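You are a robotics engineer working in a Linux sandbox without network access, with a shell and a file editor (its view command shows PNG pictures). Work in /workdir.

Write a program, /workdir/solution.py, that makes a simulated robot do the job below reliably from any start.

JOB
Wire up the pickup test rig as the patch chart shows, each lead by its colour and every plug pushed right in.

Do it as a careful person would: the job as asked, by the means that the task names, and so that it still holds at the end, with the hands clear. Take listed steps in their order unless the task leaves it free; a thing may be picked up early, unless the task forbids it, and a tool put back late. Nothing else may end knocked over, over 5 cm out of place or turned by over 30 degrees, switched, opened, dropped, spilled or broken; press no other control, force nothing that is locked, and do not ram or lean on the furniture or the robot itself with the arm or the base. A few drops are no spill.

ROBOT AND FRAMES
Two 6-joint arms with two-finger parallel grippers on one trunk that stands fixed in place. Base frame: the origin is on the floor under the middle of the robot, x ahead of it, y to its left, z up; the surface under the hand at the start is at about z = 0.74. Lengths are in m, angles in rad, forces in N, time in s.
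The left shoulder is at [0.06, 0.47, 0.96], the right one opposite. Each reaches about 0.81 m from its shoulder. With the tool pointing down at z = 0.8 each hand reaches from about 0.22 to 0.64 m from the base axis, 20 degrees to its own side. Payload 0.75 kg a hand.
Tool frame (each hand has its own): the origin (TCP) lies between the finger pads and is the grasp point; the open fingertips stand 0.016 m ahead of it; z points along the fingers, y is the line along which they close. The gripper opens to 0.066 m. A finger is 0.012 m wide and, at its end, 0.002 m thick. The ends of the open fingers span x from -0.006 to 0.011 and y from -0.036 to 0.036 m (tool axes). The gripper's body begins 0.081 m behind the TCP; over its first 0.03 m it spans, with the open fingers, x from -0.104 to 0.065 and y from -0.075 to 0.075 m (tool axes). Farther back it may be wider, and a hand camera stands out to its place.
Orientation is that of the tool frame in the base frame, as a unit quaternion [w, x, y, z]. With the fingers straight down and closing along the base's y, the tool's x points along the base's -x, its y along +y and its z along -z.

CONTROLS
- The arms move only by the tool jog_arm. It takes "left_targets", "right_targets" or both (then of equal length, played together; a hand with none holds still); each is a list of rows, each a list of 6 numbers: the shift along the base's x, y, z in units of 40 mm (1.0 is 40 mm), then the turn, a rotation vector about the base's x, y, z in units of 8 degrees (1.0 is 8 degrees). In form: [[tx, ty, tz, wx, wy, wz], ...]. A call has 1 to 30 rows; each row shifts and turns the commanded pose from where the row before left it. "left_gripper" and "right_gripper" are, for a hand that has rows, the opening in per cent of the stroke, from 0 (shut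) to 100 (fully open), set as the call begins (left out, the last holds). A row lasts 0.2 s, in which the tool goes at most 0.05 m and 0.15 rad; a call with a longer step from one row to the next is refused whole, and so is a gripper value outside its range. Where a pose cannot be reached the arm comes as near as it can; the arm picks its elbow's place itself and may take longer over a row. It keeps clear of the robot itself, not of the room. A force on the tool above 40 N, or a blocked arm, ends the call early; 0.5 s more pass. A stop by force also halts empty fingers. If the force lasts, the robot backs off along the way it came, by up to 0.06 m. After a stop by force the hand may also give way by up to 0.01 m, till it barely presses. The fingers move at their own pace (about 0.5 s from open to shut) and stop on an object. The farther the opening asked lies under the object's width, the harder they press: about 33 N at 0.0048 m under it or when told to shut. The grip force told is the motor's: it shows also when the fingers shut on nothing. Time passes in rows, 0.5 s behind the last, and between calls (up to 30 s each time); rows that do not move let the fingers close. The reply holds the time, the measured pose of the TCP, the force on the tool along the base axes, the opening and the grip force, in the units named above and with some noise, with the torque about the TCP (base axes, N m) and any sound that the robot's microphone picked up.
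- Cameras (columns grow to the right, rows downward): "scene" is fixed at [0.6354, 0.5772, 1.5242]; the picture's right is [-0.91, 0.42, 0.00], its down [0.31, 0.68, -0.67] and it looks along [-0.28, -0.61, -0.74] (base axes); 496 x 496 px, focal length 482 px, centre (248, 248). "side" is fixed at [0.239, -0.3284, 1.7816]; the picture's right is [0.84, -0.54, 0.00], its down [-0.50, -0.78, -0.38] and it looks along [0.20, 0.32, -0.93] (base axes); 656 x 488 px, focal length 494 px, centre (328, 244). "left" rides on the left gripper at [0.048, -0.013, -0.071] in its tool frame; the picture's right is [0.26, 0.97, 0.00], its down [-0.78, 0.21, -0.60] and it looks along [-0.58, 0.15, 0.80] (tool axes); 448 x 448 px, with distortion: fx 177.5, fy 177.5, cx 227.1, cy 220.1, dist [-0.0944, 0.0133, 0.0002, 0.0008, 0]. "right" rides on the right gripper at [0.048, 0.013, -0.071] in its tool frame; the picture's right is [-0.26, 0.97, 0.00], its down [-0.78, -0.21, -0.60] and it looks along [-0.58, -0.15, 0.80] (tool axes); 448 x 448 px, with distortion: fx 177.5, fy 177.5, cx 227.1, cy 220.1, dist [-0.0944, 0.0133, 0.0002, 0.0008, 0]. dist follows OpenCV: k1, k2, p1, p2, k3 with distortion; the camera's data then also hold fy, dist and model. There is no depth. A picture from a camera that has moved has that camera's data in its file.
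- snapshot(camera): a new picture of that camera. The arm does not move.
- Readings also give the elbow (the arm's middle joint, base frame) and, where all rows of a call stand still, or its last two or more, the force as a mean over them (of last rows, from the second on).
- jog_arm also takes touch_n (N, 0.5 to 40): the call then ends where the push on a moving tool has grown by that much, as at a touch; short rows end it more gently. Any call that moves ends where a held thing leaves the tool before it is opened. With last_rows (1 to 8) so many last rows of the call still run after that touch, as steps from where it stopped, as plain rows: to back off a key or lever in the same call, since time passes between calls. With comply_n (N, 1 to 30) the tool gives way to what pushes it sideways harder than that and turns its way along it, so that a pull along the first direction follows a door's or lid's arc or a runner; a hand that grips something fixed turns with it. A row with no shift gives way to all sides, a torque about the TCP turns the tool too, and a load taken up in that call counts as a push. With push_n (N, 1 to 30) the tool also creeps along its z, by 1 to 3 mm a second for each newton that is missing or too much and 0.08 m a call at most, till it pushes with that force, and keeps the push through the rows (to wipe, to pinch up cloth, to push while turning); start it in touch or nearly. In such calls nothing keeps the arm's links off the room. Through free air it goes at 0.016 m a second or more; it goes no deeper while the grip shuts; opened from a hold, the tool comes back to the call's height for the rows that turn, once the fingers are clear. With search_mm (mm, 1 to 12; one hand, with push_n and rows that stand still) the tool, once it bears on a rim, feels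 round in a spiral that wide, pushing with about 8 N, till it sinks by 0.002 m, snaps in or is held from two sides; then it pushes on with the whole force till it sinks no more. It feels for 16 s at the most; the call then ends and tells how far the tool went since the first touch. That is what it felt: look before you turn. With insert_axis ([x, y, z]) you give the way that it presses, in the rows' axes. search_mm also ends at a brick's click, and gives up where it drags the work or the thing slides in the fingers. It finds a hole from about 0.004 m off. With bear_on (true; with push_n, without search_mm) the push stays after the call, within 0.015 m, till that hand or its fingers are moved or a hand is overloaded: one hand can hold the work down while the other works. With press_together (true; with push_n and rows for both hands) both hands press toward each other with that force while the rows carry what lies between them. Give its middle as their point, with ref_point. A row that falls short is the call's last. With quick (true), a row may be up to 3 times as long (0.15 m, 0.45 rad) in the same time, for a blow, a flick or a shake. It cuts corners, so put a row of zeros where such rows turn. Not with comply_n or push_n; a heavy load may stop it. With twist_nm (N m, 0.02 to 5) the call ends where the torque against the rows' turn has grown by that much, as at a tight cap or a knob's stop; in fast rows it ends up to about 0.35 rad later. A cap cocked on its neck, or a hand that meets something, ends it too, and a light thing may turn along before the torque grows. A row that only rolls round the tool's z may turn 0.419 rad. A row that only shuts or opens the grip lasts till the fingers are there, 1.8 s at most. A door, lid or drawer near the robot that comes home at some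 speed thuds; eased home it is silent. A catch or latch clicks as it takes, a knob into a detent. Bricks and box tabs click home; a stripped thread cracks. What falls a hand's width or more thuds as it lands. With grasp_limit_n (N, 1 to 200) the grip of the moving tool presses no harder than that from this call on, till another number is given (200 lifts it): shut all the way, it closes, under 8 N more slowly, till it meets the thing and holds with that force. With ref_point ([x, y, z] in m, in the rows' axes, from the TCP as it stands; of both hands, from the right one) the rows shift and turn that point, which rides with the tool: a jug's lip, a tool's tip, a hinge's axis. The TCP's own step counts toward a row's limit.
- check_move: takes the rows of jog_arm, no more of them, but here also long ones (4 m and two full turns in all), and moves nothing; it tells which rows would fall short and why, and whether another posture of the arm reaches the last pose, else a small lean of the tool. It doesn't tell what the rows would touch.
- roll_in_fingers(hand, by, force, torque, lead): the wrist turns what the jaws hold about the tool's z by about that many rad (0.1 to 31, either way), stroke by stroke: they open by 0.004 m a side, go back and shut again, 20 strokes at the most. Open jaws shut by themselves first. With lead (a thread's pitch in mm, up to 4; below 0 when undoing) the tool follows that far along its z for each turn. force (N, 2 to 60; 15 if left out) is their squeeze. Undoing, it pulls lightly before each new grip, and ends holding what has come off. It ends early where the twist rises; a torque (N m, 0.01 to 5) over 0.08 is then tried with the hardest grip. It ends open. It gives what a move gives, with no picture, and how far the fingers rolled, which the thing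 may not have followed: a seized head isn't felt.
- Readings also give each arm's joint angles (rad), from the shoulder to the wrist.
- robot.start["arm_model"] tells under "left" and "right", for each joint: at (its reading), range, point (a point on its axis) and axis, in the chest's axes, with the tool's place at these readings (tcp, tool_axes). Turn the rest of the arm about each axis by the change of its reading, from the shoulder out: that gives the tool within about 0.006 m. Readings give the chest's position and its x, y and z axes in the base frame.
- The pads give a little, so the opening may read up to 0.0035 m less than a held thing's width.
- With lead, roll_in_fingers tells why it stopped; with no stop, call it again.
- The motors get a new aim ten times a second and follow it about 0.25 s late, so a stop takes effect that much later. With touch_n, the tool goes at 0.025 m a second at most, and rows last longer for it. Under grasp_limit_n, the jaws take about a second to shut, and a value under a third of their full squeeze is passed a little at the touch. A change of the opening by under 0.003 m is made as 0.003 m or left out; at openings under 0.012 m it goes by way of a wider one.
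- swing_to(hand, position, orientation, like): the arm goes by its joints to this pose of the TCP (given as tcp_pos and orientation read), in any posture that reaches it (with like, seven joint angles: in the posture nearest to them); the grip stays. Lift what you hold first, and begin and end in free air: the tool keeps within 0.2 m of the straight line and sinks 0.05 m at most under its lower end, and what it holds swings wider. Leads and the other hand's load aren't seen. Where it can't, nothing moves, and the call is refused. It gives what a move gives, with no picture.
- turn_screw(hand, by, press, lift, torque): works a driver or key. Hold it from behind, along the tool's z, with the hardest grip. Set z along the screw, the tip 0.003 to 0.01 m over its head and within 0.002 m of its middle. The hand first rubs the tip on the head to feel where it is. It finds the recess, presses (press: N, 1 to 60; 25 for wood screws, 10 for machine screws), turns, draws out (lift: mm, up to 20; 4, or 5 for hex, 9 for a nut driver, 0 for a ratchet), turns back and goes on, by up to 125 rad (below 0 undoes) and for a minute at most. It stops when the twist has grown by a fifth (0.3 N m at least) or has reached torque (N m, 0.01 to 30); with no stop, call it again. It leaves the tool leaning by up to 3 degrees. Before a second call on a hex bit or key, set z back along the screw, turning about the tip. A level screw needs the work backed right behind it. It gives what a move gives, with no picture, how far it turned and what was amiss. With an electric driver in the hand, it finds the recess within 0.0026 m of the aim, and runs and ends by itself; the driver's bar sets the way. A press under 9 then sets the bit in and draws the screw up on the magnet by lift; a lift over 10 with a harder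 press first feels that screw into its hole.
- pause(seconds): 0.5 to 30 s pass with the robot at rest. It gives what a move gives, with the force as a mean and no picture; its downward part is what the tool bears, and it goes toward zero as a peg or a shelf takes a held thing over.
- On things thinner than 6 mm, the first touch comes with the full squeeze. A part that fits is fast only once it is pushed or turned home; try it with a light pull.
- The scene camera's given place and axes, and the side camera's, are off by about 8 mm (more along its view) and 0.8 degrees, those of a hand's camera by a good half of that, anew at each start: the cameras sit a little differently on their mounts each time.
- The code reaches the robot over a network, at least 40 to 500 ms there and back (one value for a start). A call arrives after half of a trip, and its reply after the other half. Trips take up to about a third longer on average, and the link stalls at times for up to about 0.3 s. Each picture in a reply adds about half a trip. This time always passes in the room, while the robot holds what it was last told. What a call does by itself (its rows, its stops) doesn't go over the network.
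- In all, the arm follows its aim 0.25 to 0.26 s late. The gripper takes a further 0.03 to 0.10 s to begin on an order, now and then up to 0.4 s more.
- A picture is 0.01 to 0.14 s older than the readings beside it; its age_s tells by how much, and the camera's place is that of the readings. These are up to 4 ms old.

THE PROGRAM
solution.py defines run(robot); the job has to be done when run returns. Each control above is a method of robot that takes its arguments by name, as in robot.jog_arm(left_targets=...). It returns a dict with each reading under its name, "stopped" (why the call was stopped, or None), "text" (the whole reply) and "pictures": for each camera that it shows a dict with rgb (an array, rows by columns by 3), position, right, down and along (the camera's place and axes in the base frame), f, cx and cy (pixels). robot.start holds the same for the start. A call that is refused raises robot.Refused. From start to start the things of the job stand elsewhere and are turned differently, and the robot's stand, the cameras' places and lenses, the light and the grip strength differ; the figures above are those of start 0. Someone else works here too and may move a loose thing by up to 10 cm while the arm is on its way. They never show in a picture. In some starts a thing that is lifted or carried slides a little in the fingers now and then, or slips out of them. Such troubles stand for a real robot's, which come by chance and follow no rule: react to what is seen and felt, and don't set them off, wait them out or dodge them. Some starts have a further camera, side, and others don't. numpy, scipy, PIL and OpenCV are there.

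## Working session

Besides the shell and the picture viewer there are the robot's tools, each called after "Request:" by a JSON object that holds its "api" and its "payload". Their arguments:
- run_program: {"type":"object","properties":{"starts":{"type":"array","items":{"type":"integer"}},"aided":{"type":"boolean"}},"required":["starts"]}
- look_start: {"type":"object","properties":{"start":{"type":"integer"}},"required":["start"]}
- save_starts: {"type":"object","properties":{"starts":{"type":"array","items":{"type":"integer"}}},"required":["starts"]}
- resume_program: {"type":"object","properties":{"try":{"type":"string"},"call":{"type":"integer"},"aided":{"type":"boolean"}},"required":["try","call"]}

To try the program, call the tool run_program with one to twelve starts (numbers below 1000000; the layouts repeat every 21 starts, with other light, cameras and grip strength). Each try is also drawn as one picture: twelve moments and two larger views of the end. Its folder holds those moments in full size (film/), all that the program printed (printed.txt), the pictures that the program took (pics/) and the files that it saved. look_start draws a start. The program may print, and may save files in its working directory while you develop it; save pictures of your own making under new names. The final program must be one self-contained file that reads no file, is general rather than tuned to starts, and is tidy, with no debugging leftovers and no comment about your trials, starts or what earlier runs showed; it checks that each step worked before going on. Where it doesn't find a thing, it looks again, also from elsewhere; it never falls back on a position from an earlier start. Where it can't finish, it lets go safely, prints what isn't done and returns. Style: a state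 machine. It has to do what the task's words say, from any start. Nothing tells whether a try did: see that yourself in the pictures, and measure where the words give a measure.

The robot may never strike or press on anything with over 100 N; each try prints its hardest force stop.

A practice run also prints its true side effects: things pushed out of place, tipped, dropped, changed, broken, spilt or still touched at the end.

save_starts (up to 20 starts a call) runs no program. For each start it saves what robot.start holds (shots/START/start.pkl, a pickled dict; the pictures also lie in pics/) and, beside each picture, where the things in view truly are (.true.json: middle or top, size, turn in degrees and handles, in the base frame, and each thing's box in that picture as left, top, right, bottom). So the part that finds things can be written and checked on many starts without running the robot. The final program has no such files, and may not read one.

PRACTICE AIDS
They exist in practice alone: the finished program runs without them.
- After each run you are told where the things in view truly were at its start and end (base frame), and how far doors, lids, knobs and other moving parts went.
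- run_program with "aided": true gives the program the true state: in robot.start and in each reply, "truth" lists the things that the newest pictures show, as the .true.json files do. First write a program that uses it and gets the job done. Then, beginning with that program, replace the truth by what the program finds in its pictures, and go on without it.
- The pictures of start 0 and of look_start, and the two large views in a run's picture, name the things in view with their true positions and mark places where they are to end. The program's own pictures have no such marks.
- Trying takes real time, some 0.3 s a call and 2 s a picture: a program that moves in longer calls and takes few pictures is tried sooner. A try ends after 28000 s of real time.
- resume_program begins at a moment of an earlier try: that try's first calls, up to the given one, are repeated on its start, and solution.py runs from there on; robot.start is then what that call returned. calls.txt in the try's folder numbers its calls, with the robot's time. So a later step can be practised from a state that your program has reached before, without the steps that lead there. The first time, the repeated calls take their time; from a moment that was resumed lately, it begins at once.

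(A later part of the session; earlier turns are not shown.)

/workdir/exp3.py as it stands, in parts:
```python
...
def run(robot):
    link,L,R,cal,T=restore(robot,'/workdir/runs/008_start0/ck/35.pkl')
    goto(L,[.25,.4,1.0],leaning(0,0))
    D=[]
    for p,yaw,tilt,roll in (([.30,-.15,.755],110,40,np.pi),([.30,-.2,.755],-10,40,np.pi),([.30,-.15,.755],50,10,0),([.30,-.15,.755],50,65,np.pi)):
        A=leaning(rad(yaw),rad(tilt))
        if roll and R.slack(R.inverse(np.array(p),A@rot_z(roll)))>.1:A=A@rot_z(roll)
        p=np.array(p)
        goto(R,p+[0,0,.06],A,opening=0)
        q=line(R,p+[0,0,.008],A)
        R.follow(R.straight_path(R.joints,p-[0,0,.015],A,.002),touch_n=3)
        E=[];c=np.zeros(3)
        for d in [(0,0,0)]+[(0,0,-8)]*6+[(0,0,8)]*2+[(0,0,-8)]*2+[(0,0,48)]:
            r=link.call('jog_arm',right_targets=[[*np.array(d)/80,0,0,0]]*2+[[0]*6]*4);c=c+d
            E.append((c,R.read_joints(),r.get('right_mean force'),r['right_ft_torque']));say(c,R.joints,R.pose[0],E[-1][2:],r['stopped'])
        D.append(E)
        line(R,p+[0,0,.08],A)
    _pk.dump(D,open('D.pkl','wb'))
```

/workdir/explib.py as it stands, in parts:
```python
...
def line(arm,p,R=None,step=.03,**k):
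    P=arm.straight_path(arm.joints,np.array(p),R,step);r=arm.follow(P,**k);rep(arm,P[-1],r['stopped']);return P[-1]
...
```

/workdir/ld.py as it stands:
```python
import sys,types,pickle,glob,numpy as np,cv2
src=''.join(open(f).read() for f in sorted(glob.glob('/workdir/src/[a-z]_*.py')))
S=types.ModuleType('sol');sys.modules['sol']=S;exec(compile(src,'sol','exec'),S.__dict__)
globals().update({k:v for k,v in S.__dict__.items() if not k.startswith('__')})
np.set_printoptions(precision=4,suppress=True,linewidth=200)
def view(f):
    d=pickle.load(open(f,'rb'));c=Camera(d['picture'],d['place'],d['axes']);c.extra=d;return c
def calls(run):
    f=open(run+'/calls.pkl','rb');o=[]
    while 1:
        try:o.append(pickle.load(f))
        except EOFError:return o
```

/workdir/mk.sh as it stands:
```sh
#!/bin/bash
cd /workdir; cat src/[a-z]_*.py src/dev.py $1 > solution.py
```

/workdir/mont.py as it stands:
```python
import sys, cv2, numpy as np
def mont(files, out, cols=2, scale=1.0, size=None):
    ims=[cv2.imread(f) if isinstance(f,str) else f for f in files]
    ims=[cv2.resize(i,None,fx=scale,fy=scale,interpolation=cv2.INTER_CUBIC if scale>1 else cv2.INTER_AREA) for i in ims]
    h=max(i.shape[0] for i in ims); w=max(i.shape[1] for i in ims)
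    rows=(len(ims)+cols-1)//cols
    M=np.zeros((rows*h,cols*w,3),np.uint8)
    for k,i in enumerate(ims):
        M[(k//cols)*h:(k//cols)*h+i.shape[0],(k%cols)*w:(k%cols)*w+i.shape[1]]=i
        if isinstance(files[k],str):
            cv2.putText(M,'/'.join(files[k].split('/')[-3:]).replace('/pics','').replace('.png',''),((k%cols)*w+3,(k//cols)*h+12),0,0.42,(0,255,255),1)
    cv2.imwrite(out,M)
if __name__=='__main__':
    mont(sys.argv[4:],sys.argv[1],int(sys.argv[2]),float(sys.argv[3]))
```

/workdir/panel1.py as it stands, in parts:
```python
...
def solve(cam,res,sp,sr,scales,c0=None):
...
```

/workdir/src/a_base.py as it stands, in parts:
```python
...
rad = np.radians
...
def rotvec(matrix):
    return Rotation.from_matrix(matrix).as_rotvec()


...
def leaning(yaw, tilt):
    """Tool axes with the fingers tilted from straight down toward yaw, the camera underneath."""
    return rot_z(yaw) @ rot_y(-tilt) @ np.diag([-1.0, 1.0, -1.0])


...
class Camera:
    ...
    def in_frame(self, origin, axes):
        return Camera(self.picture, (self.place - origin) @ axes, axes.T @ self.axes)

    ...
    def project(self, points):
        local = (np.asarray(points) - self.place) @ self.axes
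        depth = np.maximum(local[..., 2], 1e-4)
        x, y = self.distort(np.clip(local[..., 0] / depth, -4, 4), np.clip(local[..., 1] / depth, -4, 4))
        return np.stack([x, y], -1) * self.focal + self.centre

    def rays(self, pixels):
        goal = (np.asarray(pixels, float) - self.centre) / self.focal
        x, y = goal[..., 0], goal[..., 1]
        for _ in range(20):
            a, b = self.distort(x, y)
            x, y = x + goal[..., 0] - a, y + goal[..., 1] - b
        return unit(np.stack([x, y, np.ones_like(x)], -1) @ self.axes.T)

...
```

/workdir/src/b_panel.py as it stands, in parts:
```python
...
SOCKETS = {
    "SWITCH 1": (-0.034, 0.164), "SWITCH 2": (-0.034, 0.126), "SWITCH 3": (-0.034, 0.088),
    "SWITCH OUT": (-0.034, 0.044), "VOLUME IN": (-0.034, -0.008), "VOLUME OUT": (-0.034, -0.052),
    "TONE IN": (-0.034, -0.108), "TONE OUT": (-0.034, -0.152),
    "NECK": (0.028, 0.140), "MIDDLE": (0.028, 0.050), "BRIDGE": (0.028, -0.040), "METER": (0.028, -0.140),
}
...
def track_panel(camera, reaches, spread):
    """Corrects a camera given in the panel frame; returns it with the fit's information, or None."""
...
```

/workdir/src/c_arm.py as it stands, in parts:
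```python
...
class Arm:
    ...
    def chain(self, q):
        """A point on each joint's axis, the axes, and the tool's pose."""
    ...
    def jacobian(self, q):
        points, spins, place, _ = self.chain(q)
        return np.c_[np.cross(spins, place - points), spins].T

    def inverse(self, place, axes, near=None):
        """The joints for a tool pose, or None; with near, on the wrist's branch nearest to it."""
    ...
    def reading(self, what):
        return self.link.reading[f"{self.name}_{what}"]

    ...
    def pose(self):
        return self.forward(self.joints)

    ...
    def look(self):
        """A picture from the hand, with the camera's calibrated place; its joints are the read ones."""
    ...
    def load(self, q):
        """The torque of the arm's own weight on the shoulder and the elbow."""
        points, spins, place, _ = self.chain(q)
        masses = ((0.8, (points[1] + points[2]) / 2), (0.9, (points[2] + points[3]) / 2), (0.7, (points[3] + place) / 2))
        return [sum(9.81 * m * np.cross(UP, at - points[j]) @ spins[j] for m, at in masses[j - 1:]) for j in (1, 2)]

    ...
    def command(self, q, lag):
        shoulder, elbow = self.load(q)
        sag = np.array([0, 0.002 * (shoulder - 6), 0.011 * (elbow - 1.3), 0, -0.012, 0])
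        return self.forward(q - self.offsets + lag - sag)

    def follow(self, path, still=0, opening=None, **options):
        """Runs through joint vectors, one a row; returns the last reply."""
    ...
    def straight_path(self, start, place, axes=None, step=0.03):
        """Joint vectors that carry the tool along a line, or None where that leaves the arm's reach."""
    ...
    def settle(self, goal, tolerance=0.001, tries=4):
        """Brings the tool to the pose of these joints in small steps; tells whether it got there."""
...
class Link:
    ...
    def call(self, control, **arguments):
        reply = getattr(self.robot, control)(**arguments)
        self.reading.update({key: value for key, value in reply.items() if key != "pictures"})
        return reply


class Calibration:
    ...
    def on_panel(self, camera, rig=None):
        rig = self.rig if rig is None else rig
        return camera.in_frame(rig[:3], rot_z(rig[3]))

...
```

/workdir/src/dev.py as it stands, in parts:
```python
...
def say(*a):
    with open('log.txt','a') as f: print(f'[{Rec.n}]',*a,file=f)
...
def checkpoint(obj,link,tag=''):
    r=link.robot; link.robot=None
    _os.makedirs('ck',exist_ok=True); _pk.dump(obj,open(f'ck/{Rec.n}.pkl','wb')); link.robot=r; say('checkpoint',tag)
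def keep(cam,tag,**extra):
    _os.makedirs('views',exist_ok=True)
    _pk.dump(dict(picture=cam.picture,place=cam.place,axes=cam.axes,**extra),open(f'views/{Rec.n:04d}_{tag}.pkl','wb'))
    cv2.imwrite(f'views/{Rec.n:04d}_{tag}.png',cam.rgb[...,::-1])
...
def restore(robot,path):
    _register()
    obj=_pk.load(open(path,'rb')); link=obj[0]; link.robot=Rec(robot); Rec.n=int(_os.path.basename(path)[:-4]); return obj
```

```bash
cd /workdir && cat runs/010_start0/log.txt | cut -c1-220
```

```text
[35] goto [ 0.353  -0.5052  2.2491 -0.      1.3977  0.353 ]
[36] goto [0.6122 0.4045 2.1181 1.1099 0.7656 0.9414]
[38] right at [ 0.2979 -0.1518  0.7624] err [-2.1 -1.8 -0.6] [-0.1  0.6 -0.2] [-5.4, -4.4, 4.7] 0.0 None
[40] [0. 0. 0.] [0.6119 0.5839 2.1104 1.2997 0.6977 0.7077] [ 0.3001 -0.1505  0.7541] ([0.78, 0.03, -0.36], [0.15, 0.14, 0.06]) None
[41] [ 0.  0. -8.] [0.6121 0.585  2.1106 1.3065 0.6968 0.6825] [ 0.3004 -0.1501  0.7539] ([-6.47, -10.12, 15.72], [-0.16, -0.03, 0.06]) None
[42] [  0.   0. -16.] [0.6074 0.5879 2.1095 1.3188 0.7021 0.6586] [ 0.3019 -0.1498  0.7542] ([-12.51, -20.76, 31.82], [-0.01, 0.02, -0.12]) stopped in row 4 (right hand): the force on the tool passed its limit at 41 N (t
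[43] [  0.   0. -24.] [0.6062 0.5922 2.1086 1.334  0.7044 0.6312] [ 0.3026 -0.1488  0.7537] ([-5.58, -8.12, 14.09], [-0.15, -0.02, 0.0]) None
[44] [  0.   0. -32.] [0.6021 0.5964 2.1069 1.3441 0.7117 0.6101] [ 0.3035 -0.1485  0.7537] ([-9.75, -17.99, 29.59], [-0.19, 0.1, 0.15]) None
[45] [  0.   0. -40.] [0.5991 0.5978 2.1086 1.3555 0.7162 0.5974] [ 0.3038 -0.1484  0.754 ] (None, [-0.14, -0.01, -0.08]) stopped in row 3 (right hand): the force on the tool passed its limit at 47 N (the readings are fr
[46] [  0.   0. -48.] [0.5978 0.5998 2.1093 1.3721 0.7156 0.568 ] [ 0.3051 -0.1477  0.7539] ([-4.08, -7.74, 12.93], [-0.14, 0.11, 0.18]) None
[47] [  0.   0. -40.] [0.5986 0.5982 2.1092 1.3633 0.7147 0.5977] [ 0.3046 -0.1482  0.754 ] ([1.99, 1.87, -0.22], [0.17, 0.1, -0.06]) None
[48] [  0.   0. -32.] [0.5989 0.591  2.11   1.3356 0.7157 0.6246] [ 0.3031 -0.1498  0.7552] ([5.98, 3.7, -7.48], [0.0, -0.04, -0.09]) None
[49] [  0.   0. -40.] [0.6    0.591  2.1095 1.3488 0.7158 0.605 ] [ 0.3039 -0.1483  0.756 ] ([-0.45, -1.27, 1.43], [0.09, 0.16, 0.14]) None
[50] [  0.   0. -48.] [0.5989 0.6001 2.1092 1.3734 0.7151 0.5676] [ 0.3049 -0.1474  0.7538] ([-5.37, -10.06, 16.1], [-0.23, 0.03, 0.1]) None
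[51] [0. 0. 0.] [0.6019 0.4932 2.12   1.2299 0.7347 0.7606] [ 0.3033 -0.1498  0.7864] ([6.11, 4.52, -6.85], [-0.11, -0.18, -0.15]) None
[52] right at [ 0.302  -0.1498  0.8442] err [2.  0.2 9.2] [ 0.7 -0.5  0. ] [-2.2, -1.5, -6.6] 0.003 None
[52] goto [ 1.2002  0.3386  2.2494 -1.1316  0.7706 -0.8335]
[55] right at [ 0.2903 -0.2368  0.8009] err [ -9.7 -36.8  37.9] [ 11.6   6.4 -36. ] [1.3, 2.3, 4.1] 0.0 None
[58] [0. 0. 0.] [ 1.0989  0.3449  2.2074 -0.7439  0.8182 -0.6152] [ 0.2892 -0.2379  0.7997] ([0.08, -0.26, 2.67], [-0.07, 0.0, -0.1]) None
[59] [ 0.  0. -8.] [ 1.0991  0.345   2.208  -0.7442  0.8178 -0.6145] [ 0.2892 -0.238   0.7996] (None, [-0.08, 0.02, -0.11]) None
[60] [  0.   0. -16.] [ 1.0991  0.345   2.208  -0.7442  0.8178 -0.6145] [ 0.2892 -0.238   0.7996] (None, [-0.05, -0.02, -0.07]) None
[61] [  0.   0. -24.] [ 1.1     0.3458  2.2082 -0.7445  0.8174 -0.613 ] [ 0.2889 -0.2379  0.7993] (None, [-0.06, 0.0, -0.11]) None
[62] [  0.   0. -32.] [ 1.0989  0.3462  2.207  -0.7407  0.8182 -0.6176] [ 0.2888 -0.238   0.7992] (None, [-0.02, -0.01, -0.12]) None
[63] [  0.   0. -40.] [ 1.1     0.3467  2.2074 -0.7429  0.8184 -0.6153] [ 0.2888 -0.238   0.7991] (None, [-0.05, 0.02, -0.11]) None
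[64] [  0.   0. -48.] [ 1.1     0.3467  2.2074 -0.7429  0.8184 -0.6153] [ 0.2888 -0.238   0.7991] (None, [-0.07, -0.02, -0.04]) None
[65] [  0.   0. -40.] [ 1.1013  0.346   2.2079 -0.7362  0.8319 -0.6326] [ 0.2876 -0.2405  0.7998] ([2.47, 3.82, -5.01], [0.28, 0.07, 0.05]) None
[66] [  0.   0. -32.] [ 1.1012  0.3268  2.2078 -0.7238  0.8513 -0.6578] [ 0.2874 -0.2417  0.8063] ([2.04, 1.9, -6.25], [0.23, 0.01, 0.12]) None
[67] [  0.   0. -40.] [ 1.102   0.3266  2.2079 -0.7348  0.8402 -0.6395] [ 0.2887 -0.2392  0.8062] ([0.59, 1.29, 1.79], [-0.23, 0.01, -0.17]) None
[68] [  0.   0. -48.] [ 1.1019  0.3411  2.2097 -0.7512  0.8213 -0.6183] [ 0.2894 -0.238   0.8011] ([0.04, 0.67, 3.76], [-0.26, -0.03, -0.16]) None
[69] [0. 0. 0.] [ 1.1038  0.2406  2.1942 -0.6618  0.9351 -0.75  ] [ 0.2854 -0.2423  0.8365] ([-0.11, -2.15, -6.52], [0.28, -0.03, 0.16]) None
[70] right at [ 0.3044 -0.1954  0.846 ] err [ 4.4  4.6 11. ] [ 1.9  1.2 -0.2] [1.1, 2.3, 2.6] 0.0 None
[70] goto [ 0.9325  0.3308  2.028  -0.0182  0.6085  0.0738]
[72] right at [ 0.2994 -0.1502  0.7642] err [-0.6 -0.2  1.2] [-0.3  0.2 -0.1] [1.3, 4.6, 3.6] 0.0 None
[74] [0. 0. 0.] [ 0.9305  0.4803  2.0418 -0.0257  0.4502  0.0819] [ 0.3004 -0.1511  0.7575] ([-0.59, -1.39, 0.15], [0.06, 0.01, -0.04]) None
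[75] [ 0.  0. -8.] [ 0.9314  0.4814  2.0422 -0.0296  0.4423  0.0873] [ 0.301  -0.1501  0.7572] ([-4.81, -7.97, 15.45], [-0.32, 0.28, -0.02]) None
[76] [  0.   0. -16.] [ 0.9283  0.4803  2.0427 -0.0278  0.443   0.0834] [ 0.3018 -0.1509  0.7575] ([-9.21, -14.54, 33.35], [0.03, -0.1, 0.05]) stopped in row 4 (right hand): the force on the tool passed its limit at 44 N
[77] [  0.   0. -24.] [ 0.9278  0.481   2.0426 -0.0244  0.4369  0.0818] [ 0.3024 -0.15    0.7575] ([-3.65, -6.4, 15.99], [-0.56, 0.37, 0.02]) None
[78] [  0.   0. -32.] [ 0.9265  0.4801  2.0441 -0.0191  0.4353  0.0758] [ 0.3023 -0.1501  0.7575] ([-10.12, -15.24, 34.2], [0.08, -0.12, 0.05]) stopped in row 4 (right hand): the force on the tool passed its limit at 43 
[79] [  0.   0. -40.] [ 0.9264  0.4807  2.0435 -0.019   0.4353  0.0756] [ 0.3024 -0.15    0.7574] ([-5.44, -7.53, 18.65], [-0.65, 0.43, 0.07]) None
[80] [  0.   0. -48.] [ 0.9256  0.4796  2.0449 -0.0143  0.4341  0.0706] [ 0.3023 -0.1501  0.7576] ([-11.0, -15.61, 33.79], [0.14, -0.1, 0.06]) stopped in row 4 (right hand): the force on the tool passed its limit at 43 N
[81] [  0.   0. -40.] [ 0.9251  0.4787  2.0423 -0.0136  0.4581  0.0677] [ 0.3004 -0.153   0.7577] ([-0.66, -0.07, -5.08], [0.19, -0.17, 0.05]) None
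[82] [  0.   0. -32.] [ 0.9262  0.4635  2.0419 -0.0178  0.4747  0.0724] [ 0.3003 -0.153   0.7633] ([1.75, 2.01, -5.79], [0.02, -0.08, 0.05]) None
[83] [  0.   0. -40.] [ 0.9257  0.4638  2.0412 -0.0171  0.4589  0.0705] [ 0.3024 -0.1504  0.7639] ([0.43, 1.29, -0.05], [-0.22, 0.14, 0.0]) None
[84] [  0.   0. -48.] [ 0.9252  0.4697  2.0421 -0.0139  0.4374  0.0664] [ 0.3039 -0.1482  0.7621] ([-0.41, -0.48, 3.5], [-0.26, 0.17, 0.05]) None
[85] [0. 0. 0.] [ 0.9238  0.3757  2.0415 -0.0155  0.5629  0.066 ] [ 0.3003 -0.1547  0.7954] ([-0.7, -0.06, -6.24], [0.2, -0.17, 0.03]) None
[86] right at [ 0.3032 -0.1436  0.8475] err [ 3.2  6.4 12.5] [ 1.4 -0.8 -0.3] [-1.2, -2.0, -6.5] 0.0 None
[86] goto [ 0.9723  0.4823  2.5673 -3.037   1.043   3.131 ]
[88] right at [ 0.3056 -0.1588  0.8089] err [ 5.6 -8.8 45.9] [-2.9 -2.9 -2.1] [-1.2, -3.5, 6.4] 0.0 None
[90] [0. 0. 0.] [ 0.9971  0.5727  2.5473 -2.9484  1.1037  3.0478] [ 0.3037 -0.1559  0.7938] ([-0.62, 1.22, 0.1], [-0.11, 0.06, -0.04]) None
[91] [ 0.  0. -8.] [ 0.9969  0.5727  2.5476 -2.9486  1.104   3.0479] [ 0.3037 -0.156   0.7938] (None, [-0.15, 0.1, -0.03]) None
[92] [  0.   0. -16.] [ 0.9965  0.5722  2.5475 -2.949   1.1035  3.0478] [ 0.3038 -0.156   0.7939] (None, [-0.1, 0.08, -0.03]) None
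[93] [  0.   0. -24.] [ 0.9965  0.5722  2.5475 -2.949   1.1035  3.0478] [ 0.3038 -0.156   0.7939] (None, [-0.12, 0.08, -0.06]) None
[94] [  0.   0. -32.] [ 0.9965  0.5722  2.5475 -2.949   1.1035  3.0478] [ 0.3038 -0.156   0.7939] (None, [-0.13, 0.06, -0.05]) None
[95] [  0.   0. -40.] [ 0.9965  0.5722  2.5475 -2.949   1.1035  3.0478] [ 0.3038 -0.156   0.7939] (None, [-0.1, 0.11, -0.02]) None
[96] [  0.   0. -48.] [ 0.9959  0.5722  2.5476 -2.9496  1.1036  3.0478] [ 0.3039 -0.1561  0.7939] (None, [-0.14, 0.05, -0.06]) None
[97] [  0.   0. -40.] [ 0.9978  0.5572  2.5499 -2.9435  1.0833  3.0441] [ 0.3037 -0.1563  0.7958] ([3.0, 2.75, -10.87], [0.21, -0.17, 0.1]) None
[98] [  0.   0. -32.] [ 0.9968  0.5266  2.5567 -2.9428  1.0622  3.0396] [ 0.304  -0.1561  0.8028] ([2.69, 3.12, -10.55], [0.18, -0.16, 0.04]) None
[99] [  0.   0. -40.] [ 0.997   0.5308  2.557  -2.9447  1.0774  3.0413] [ 0.3043 -0.1555  0.8038] ([-0.82, 0.49, 5.56], [-0.25, 0.22, -0.07]) None
[100] [  0.   0. -48.] [ 0.9976  0.5644  2.5544 -2.9461  1.0996  3.0469] [ 0.3028 -0.1575  0.795 ] ([-2.44, -2.83, 7.11], [-0.22, 0.18, 0.03]) None
[101] [0. 0. 0.] [ 0.9967  0.37    2.5847 -2.9251  0.9346  3.0053] [ 0.304  -0.1562  0.8359] ([2.81, 3.7, -9.13], [0.19, -0.19, 0.01]) None
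[102] right at [ 0.3016 -0.153   0.8378] err [ 1.6 -3.   2.8] [-2.3 -2.1 -1.2] [1.4, 3.3, -3.3] 0.0 None
```

```bash
cd /workdir && cat > t3.py <<'E'
from ld import *
link,L,R,cal,T=pickle.load(open('runs/008_start0/ck/35.pkl','rb'))
D=pickle.load(open('runs/010_start0/D.pkl','rb'))
for E,pairs in ((D[0],((0,1),(3,4),(9,10))),(D[2],((0,1),))):
    for a,b in pairs:
        q0,q1=E[a][1],E[b][1];J=R.jacobian(q0)
        dq=np.linalg.solve(J,[0,0,-.008,0,0,0])-(q1-q0)
        f=np.subtract(E[b][2],E[a][2])
        tau=-J[:3].T@f
        print(dq*1e3,tau,tau/dq)
for n,name,k,r in calls('runs/010_start0'):
    if n in (54,55,59,88,91,42): print(n,r['stopped'],[l for l in r['text'].split('\n') if not l.startswith(('left','right_','chest','clock'))])
E
python t3.py
```

```text
[-0.2062 23.8666 -4.9688 18.4555 -4.2969 -6.7824] [ 0.1937  3.7506 -2.2662  0.5543 -1.9127  0.    ] [-939.6719  157.147   456.089    30.0325  445.1273   -0.    ]
[  4.1025  20.9124  -3.4133  14.7627 -11.7203 -10.5183] [ 1.1239  4.1189 -1.1943  0.3414 -1.3831  0.    ] [273.9634 196.9603 349.9006  23.1246 118.0081  -0.    ]
[ 1.0997 15.9352 -4.7503 -0.158  -3.4584  6.0507] [ 0.6227  3.831  -1.2947  0.3433 -1.5232 -0.    ] [  566.2101   240.409    272.5446 -2173.2273   440.4254    -0.    ]
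[ -0.9643  20.9548  -0.794    3.181  -13.7314  -4.6225] [ 0.2223  4.6795 -0.1034  0.0447 -0.8806 -0.    ] [-230.503   223.3136  130.1783   14.0377   64.1286    0.    ]
42 stopped in row 4 (right hand): the force on the tool passed its limit at 41 N (the readings are from after the stop); the commanded pose is now the measured one ["right joints allow a turn about the tool's z of: [2.269, -3.665]", 'stops so far: 1, the hardest at 41 N', 'stopped in row 4 (right hand): the force on the tool passed its limit at 41 N (the readings are from after the stop); the commanded pose is now the measured one']
54 None ["right hand out of reach, approached as far as the arm can: row 1 (row 1: the arm would meet the robot's body; short by 0.007 m and 0.122 rad)", "right joints allow a turn about the tool's z of: [3.665, 0.0]", 'stops so far: 2, the hardest at 47 N']
55 None ["right hand out of reach, approached as far as the arm can: row 1 (row 1: the arm would meet the robot's body; short by 0.008 m and 0.105 rad)", "right joints allow a turn about the tool's z of: [3.665, 0.0]", 'stops so far: 2, the hardest at 47 N']
59 None ["right hand out of reach, approached as far as the arm can: row 1 (row 1: the arm would meet the robot's body; short by 0.004 m and 0.0 rad)", "right joints allow a turn about the tool's z of: [3.665, 0.0]", 'stops so far: 2, the hardest at 47 N']
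88 None ['right hand out of reach, approached as far as the arm can: row 1 (row 1: joint 6 at its end (1 is at the shoulder); short by 0.02 m and 0.035 rad)', "right joints allow a turn about the tool's z of: [0.0, -1.396]", 'stops so far: 5, the hardest at 47 N']
91 None ["right hand out of reach, approached as far as the arm can: row 1 (row 1: the arm would meet the robot's body; short by 0.004 m and 0.0 rad)", "right joints allow a turn about the tool's z of: [0.0, -1.222]", 'stops so far: 5, the hardest at 47 N']
```

```bash
cd /workdir && python mont.py v/a.png 4 0.75 shots/{1,2,3,6,7,12,15,16,17,19,20,30}/pics/*side.png
```

```text
(no output)
```

View /workdir/v/a.png

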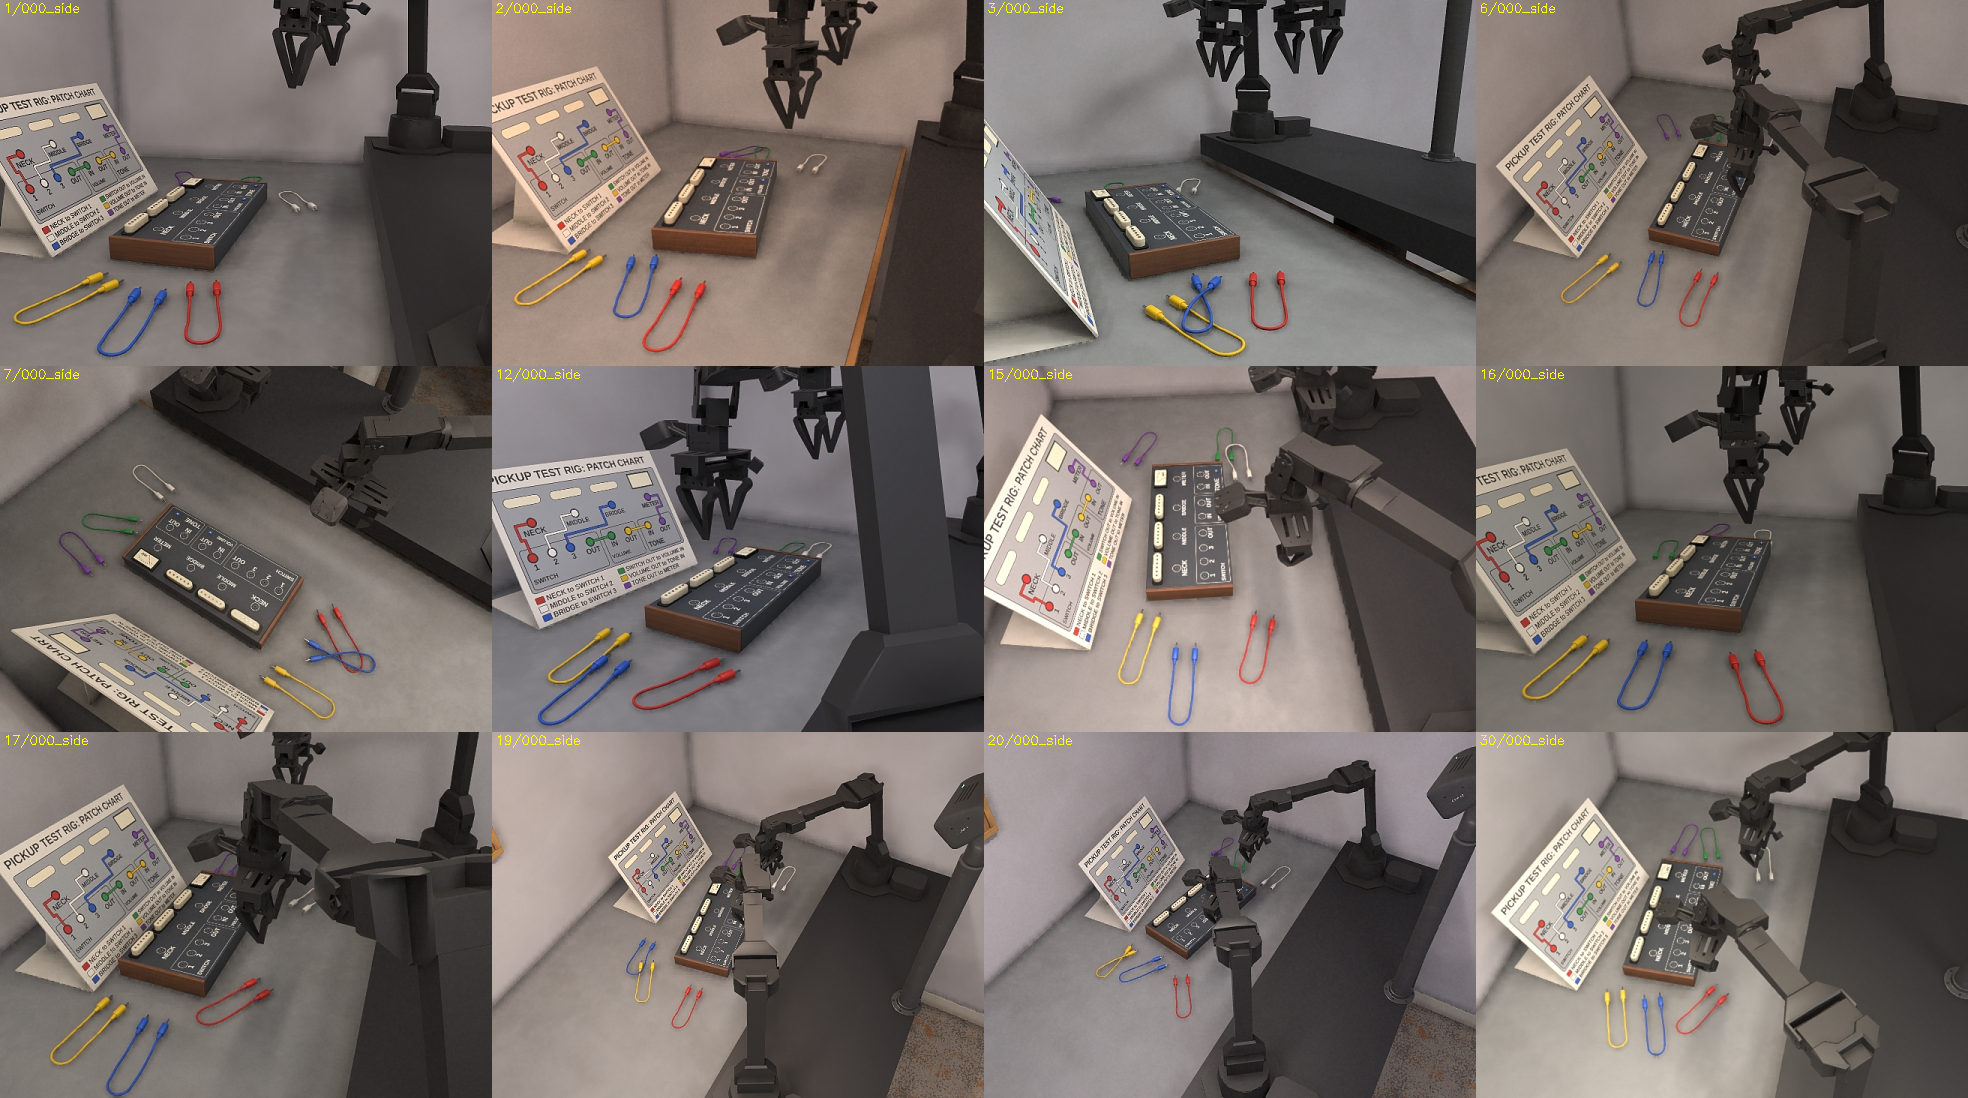

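```bash
cd /workdir && cat > t1.py <<'E'
from ld import *
link,L,R,cal,T,t=pickle.load(open('runs/009_start0/ck/61.pkl','rb'))
ims=[]
for n in ('009_start0/views/0060_low','009_start0/views/0063_in'):
    c=view(f'runs/{n}.pkl');p,A=c.extra['pose']
    ct=c.in_frame(p,A)
    cp=track_panel(cal.on_panel(c),(5,),(.003,.02))[0]
    print(cp.place,cal.on_panel(c).place)
    k=12;x0,y0=195,135
    im=(255*(c.rgb[y0:y0+110,x0:x0+70,::-1]/255.)**.6).astype(np.uint8)
    im=cv2.resize(im,None,fx=k,fy=k,interpolation=cv2.INTER_CUBIC)
    def dot(px,col): cv2.circle(im,tuple(np.round((px-[x0,y0]+.5)*k-.5).astype(int)),3,col,-1)
    for h in np.arange(0,.06,.002): dot(cp.project(np.r_[SOCKETS['SWITCH 2'],h]),(0,0,255))
    a=np.array([.766,0,.643])
    for s in (0,.014,.038,.048): dot(ct.project(t-a*s),(0,255,0))
    ims.append(im)
cv2.imwrite('v/a.png',np.hstack(ims))
E
python t1.py
```

```text
[-0.1256  0.1024  0.0447] [-0.1253  0.1028  0.0452]
[-0.1239  0.1044  0.029 ] [-0.1239  0.1051  0.0293]
```

View /workdir/v/a.png

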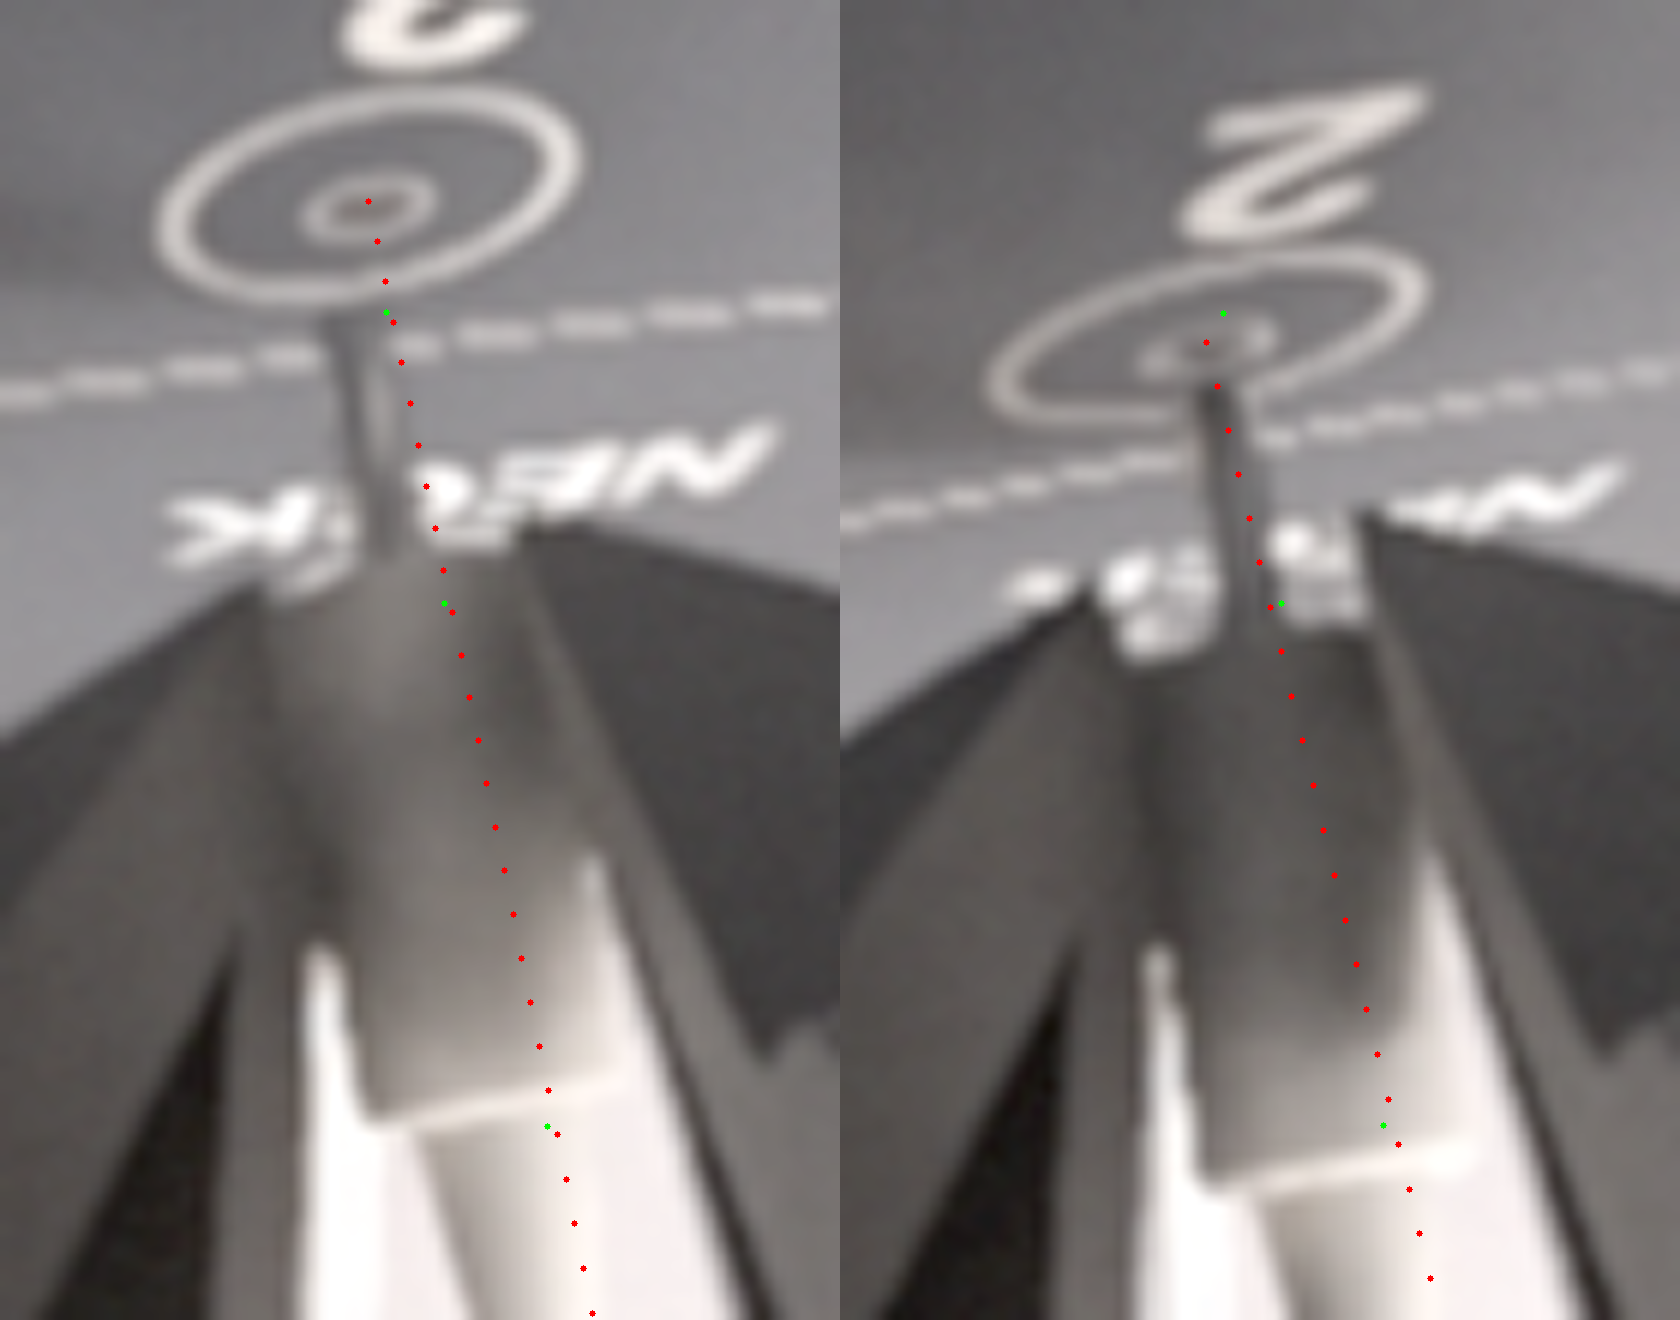

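```bash
cd /workdir && cat explib.py > exp2.py; cat >> exp2.py <<'E'
def tr(link,name='white plug'): say('truth',[(t['centre'],t['tilt']) for t in link.reading.get('truth',[]) if t['name']==name])
def run(robot):
    link,L,R,cal,T,t=restore(robot,'/workdir/runs/009_start0/ck/61.pkl')
    p,A=R.pose
    cam=R.look();ct=cam.in_frame(p,A);n=np.array([.643,0,-.766]);ray=ct.rays(np.array([223.8,160.6]))
    t=ct.place+ray*((t-ct.place)@n)/(ray@n);say('t',t)
    cp=track_panel(cal.on_panel(cam),(5,),(.003,.02))[0]
    s=p+A@(ct.place+ct.axes@cp.axes.T@(np.r_[SOCKETS['SWITCH 2'],0]-cp.place));say('socket',s)
    B=leaning(rad(30),rad(50))
    def state(*a):
        p,A=R.pose;say('tip',np.round((p+A@t-s)*1e3,2),'rot',np.round(np.degrees(rotvec(A@B.T)),2),R.reading('force'),link.reading.get('right_mean force'),*a)
    line(R,s+[0,0,.012]-B@t,B,step=.004)
    q=line(R,s+[0,0,.005]-B@t,B,step=.002);state()
    R.settle(q,.0004);state();keep(R.look(),'low',pose=R.pose,t=t)
    checkpoint((link,L,R,cal,T,t,s),link)
    for h in (2,0,-2,-4,-6,-8,-10,-12,-14):
        r=R.follow(R.straight_path(R.joints,s+[0,0,h/1000]-B@t,B,.001),still=2);state(h,r['stopped'],[l for l in r['text'].split('\n') if not l.startswith(('left','right','chest','clock'))])
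        if h in(-2,-8,-14): keep(R.look(),'in',pose=R.pose,t=t);tr(link)
        if (R.pose[0]+R.pose[1]@t-s)[2]>h/1000+.003:break
    keep(R.look(),'in',pose=R.pose,t=t);tr(link)
    checkpoint((link,L,R,cal,T,t,s),link)
E
./mk.sh exp2.py
```

```text
(no output)
```

Request:
{"api": "resume_program", "payload": {"try": "009_start0", "call": 61, "aided": true}}

```text
start 0: the program ran to its end; ended at 140 s after 15 calls; force stops 0; side effects: white patch a is still touched; picture: runs/011_start0/film.png
truly, at the start (base frame, m): red patch lead middle [0.343, 0.244, 0.743]; red plug middle [0.291, 0.176, 0.746], turned 67.0 degrees; red plug middle [0.328, 0.16, 0.746], turned 66.0 degrees; white patch lead middle [0.425, -0.431, 0.743]; white plug middle [0.394, -0.352, 0.746], turned 98.0 degrees; white plug middle [0.433, -0.346, 0.746], turned 98.0 degrees; blue patch lead middle [0.405, 0.277, 0.743]; blue plug middle [0.372, 0.197, 0.746], turned 82.0 degrees; blue plug middle [0.412, 0.191, 0.746], turned 81.0 degrees; green patch lead middle [0.535, -0.442, 0.743]; green plug middle [0.503, -0.363, 0.746], turned 98.0 degrees; green plug middle [0.543, -0.356, 0.746], turned 99.0 degrees; yellow patch lead middle [0.567, 0.285, 0.743]; yellow plug middle [0.56, 0.2, 0.746], turned 99.0 degrees; yellow plug middle [0.6, 0.206, 0.746], turned 98.0 degrees; purple patch lead middle [0.674, -0.419, 0.743]
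truly, at the end (base frame, m): red patch lead middle [0.343, 0.244, 0.743]; red plug middle [0.291, 0.176, 0.746], turned 67.0 degrees; red plug middle [0.328, 0.16, 0.746], turned 66.0 degrees; white patch lead middle [0.403, 0.097, 0.83]; white plug middle [0.433, 0.055, 0.803], turned -150.0 degrees; white plug middle [0.363, 0.035, 0.757], turned -172.0 degrees; blue patch lead middle [0.405, 0.277, 0.743]; blue plug middle [0.372, 0.197, 0.746], turned 82.0 degrees; blue plug middle [0.412, 0.191, 0.746], turned 81.0 degrees; green patch lead middle [0.535, -0.442, 0.743]; green plug middle [0.503, -0.363, 0.746], turned 98.0 degrees; green plug middle [0.543, -0.356, 0.746], turned 99.0 degrees; yellow patch lead middle [0.567, 0.285, 0.743]; yellow plug middle [0.56, 0.2, 0.746], turned 99.0 degrees; yellow plug middle [0.6, 0.206, 0.746], turned 98.0 degrees; purple patch lead middle [0.674, -0.419, 0.743]
```

```bash
cd /workdir && cat runs/011_start0/log.txt | cut -c1-220; cat > zoom.py <<'E'
import sys,cv2,numpy as np
ims=[]
for f in sys.argv[1:]:
    im=(255*(cv2.imread(f)[125:265,190:270]/255.)**.6).astype(np.uint8)
    im=cv2.resize(im,None,fx=4,fy=4,interpolation=cv2.INTER_CUBIC);cv2.putText(im,f.split('/')[-1][:-4],(3,14),0,.5,(0,255,255));ims.append(im)
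while len(ims)>6 and len(ims)%6: ims.append(0*ims[0])
cv2.imwrite('v/a.png',np.vstack([np.hstack(ims[i:i+6]) for i in range(0,len(ims),6)]))
E
python zoom.py runs/011_start0/views/*.png
```

```text
[62] t [ 0.0154 -0.0009  0.0254]
[62] socket [0.428  0.0507 0.7826]
[63] right at [0.4187 0.0466 0.8228] err [-0.6 -0.   0. ] [-0.1 -0.  -0.1] [0.0, -1.7, -5.6] 0.0108 None
[64] right at [0.4198 0.0466 0.8188] err [ 0.5 -0.   3. ] [ 0.3 -0.1 -0.2] [-4.3, -8.0, 3.7] 0.0108 None
[64] tip [0.56 0.06 8.03] rot [ 0.29 -0.11 -0.25] [-4.3, -8.0, 3.7] [-2.96, 0.01, 0.16]
[68] tip [-0.   -0.69  3.43] rot [-0.09  0.15  0.13] [2.1, 3.5, 2.3] [-2.96, 0.01, 0.16]
[69] checkpoint 
[70] tip [-0.35  0.83  3.26] rot [ 0.24 -0.19 -0.04] [-2.6, -7.6, 4.3] [-3.11, -8.13, 3.93] 2 None []
[71] tip [-0.25 -0.64 -0.2 ] rot [-0.13 -0.02  0.07] [-6.5, -7.6, 4.6] [-5.4, -8.92, 3.75] 0 None []
[72] tip [ 0.24  0.15 -1.21] rot [-0.08 -0.01 -0.03] [-5.6, -7.2, 3.6] [-5.07, -9.22, 4.54] -2 None []
[73] truth [([0.433, 0.055, 0.804], 0), ([0.363, 0.035, 0.757], 47)]
[74] tip [ 0.18  0.41 -2.03] rot [ 0.28 -0.11 -0.12] [-1.0, 0.3, 4.1] [-0.21, 0.22, 4.12] -4 None []
[75] tip [ 0.91  1.07 -2.73] rot [ 0.35 -0.33 -0.14] [-6.9, -10.2, 9.6] [-7.07, -9.99, 8.98] -6 None []
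[76] truth [([0.433, 0.055, 0.803], 2), ([0.363, 0.035, 0.757], 47)]
[76] checkpoint 
```

View /workdir/v/a.png

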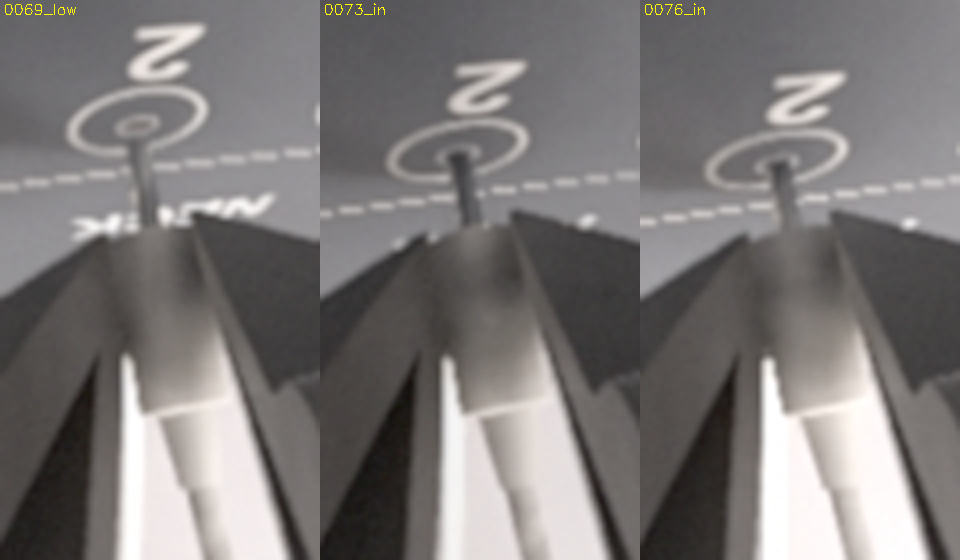

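```bash
cd /workdir && cat explib.py > exp2.py; cat >> exp2.py <<'E'
def tr(link,name='white plug'): say('truth',[(t['centre'],t['tilt']) for t in link.reading.get('truth',[]) if t['name']==name])
K=np.array([43,265,227,14,45,10.])
def run(robot):
    link,L,R,cal,T,t,s=restore(robot,'/workdir/runs/011_start0/ck/69.pkl')
    B=leaning(rad(30),rad(50))
    def state(*a):
        p,A=R.pose;say('tip',np.round((p+A@t-s)*1e3,2),'rot',np.round(np.degrees(rotvec(A@B.T)),2),link.reading.get('right_mean force'),*a)
    P=R.straight_path(R.joints,s+[0,0,-.002]-B@t,B,.001);R.follow(P,still=2);state()
    qc=P[-1];lag=R.lag.copy();cur=R.command(qc,lag)
    for F in range(2,26,2):
        p,A=R.pose;h=(p+A@t-s)[2]
        q=R.inverse(s+[0,0,h]-B@t,B,qc);pts,sp,_,_=R.chain(q)
        tau=np.cross(sp,s+[0,0,h]-pts)@[0,0,-F]
        new=R.command(q,lag+tau/K)
        row=list(np.r_[(new[0]-cur[0])/.04,rotvec(new[1]@cur[1].T)/rad(8)]/2);cur=new
        r=link.call('jog_arm',right_targets=[row]*2+[[0]*6]*3)
        state(F,np.round((R.joints-q)*1e3,1),r['stopped'],[l for l in r['text'].split('\n') if not l.startswith(('left','right','chest','clock'))])
        if F%4==0: keep(R.look(),'in%d'%F,pose=R.pose,t=t);tr(link)
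        if r['stopped'] or h<-.0135:break
    keep(R.look(),'in',pose=R.pose,t=t);tr(link)
    checkpoint((link,L,R,cal,T,t,s),link)
E
./mk.sh exp2.py
```

```text
(no output)
```

Request:
{"api": "resume_program", "payload": {"try": "011_start0", "call": 69, "aided": true}}

```text
start 0: the program ran to its end; ended at 157 s after 20 calls; force stops 0; side effects: white patch a is still touched; picture: runs/012_start0/film.png
truly, at the start (base frame, m): red patch lead middle [0.343, 0.244, 0.743]; red plug middle [0.291, 0.176, 0.746], turned 67.0 degrees; red plug middle [0.328, 0.16, 0.746], turned 66.0 degrees; white patch lead middle [0.425, -0.431, 0.743]; white plug middle [0.394, -0.352, 0.746], turned 98.0 degrees; white plug middle [0.433, -0.346, 0.746], turned 98.0 degrees; blue patch lead middle [0.405, 0.277, 0.743]; blue plug middle [0.372, 0.197, 0.746], turned 82.0 degrees; blue plug middle [0.412, 0.191, 0.746], turned 81.0 degrees; green patch lead middle [0.535, -0.442, 0.743]; green plug middle [0.503, -0.363, 0.746], turned 98.0 degrees; green plug middle [0.543, -0.356, 0.746], turned 99.0 degrees; yellow patch lead middle [0.567, 0.285, 0.743]; yellow plug middle [0.56, 0.2, 0.746], turned 99.0 degrees; yellow plug middle [0.6, 0.206, 0.746], turned 98.0 degrees; purple patch lead middle [0.674, -0.419, 0.743]
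truly, at the end (base frame, m): red patch lead middle [0.343, 0.244, 0.743]; red plug middle [0.291, 0.176, 0.746], turned 67.0 degrees; red plug middle [0.328, 0.16, 0.746], turned 66.0 degrees; white patch lead middle [0.402, 0.093, 0.831]; white plug middle [0.431, 0.053, 0.798], turned -152.0 degrees; white plug middle [0.363, 0.035, 0.757], turned -172.0 degrees; blue patch lead middle [0.405, 0.277, 0.743]; blue plug middle [0.372, 0.197, 0.746], turned 82.0 degrees; blue plug middle [0.412, 0.191, 0.746], turned 81.0 degrees; green patch lead middle [0.535, -0.442, 0.743]; green plug middle [0.503, -0.363, 0.746], turned 98.0 degrees; green plug middle [0.543, -0.356, 0.746], turned 99.0 degrees; yellow patch lead middle [0.567, 0.285, 0.743]; yellow plug middle [0.56, 0.2, 0.746], turned 99.0 degrees; yellow plug middle [0.6, 0.206, 0.746], turned 98.0 degrees; purple patch lead middle [0.674, -0.419, 0.743]
```

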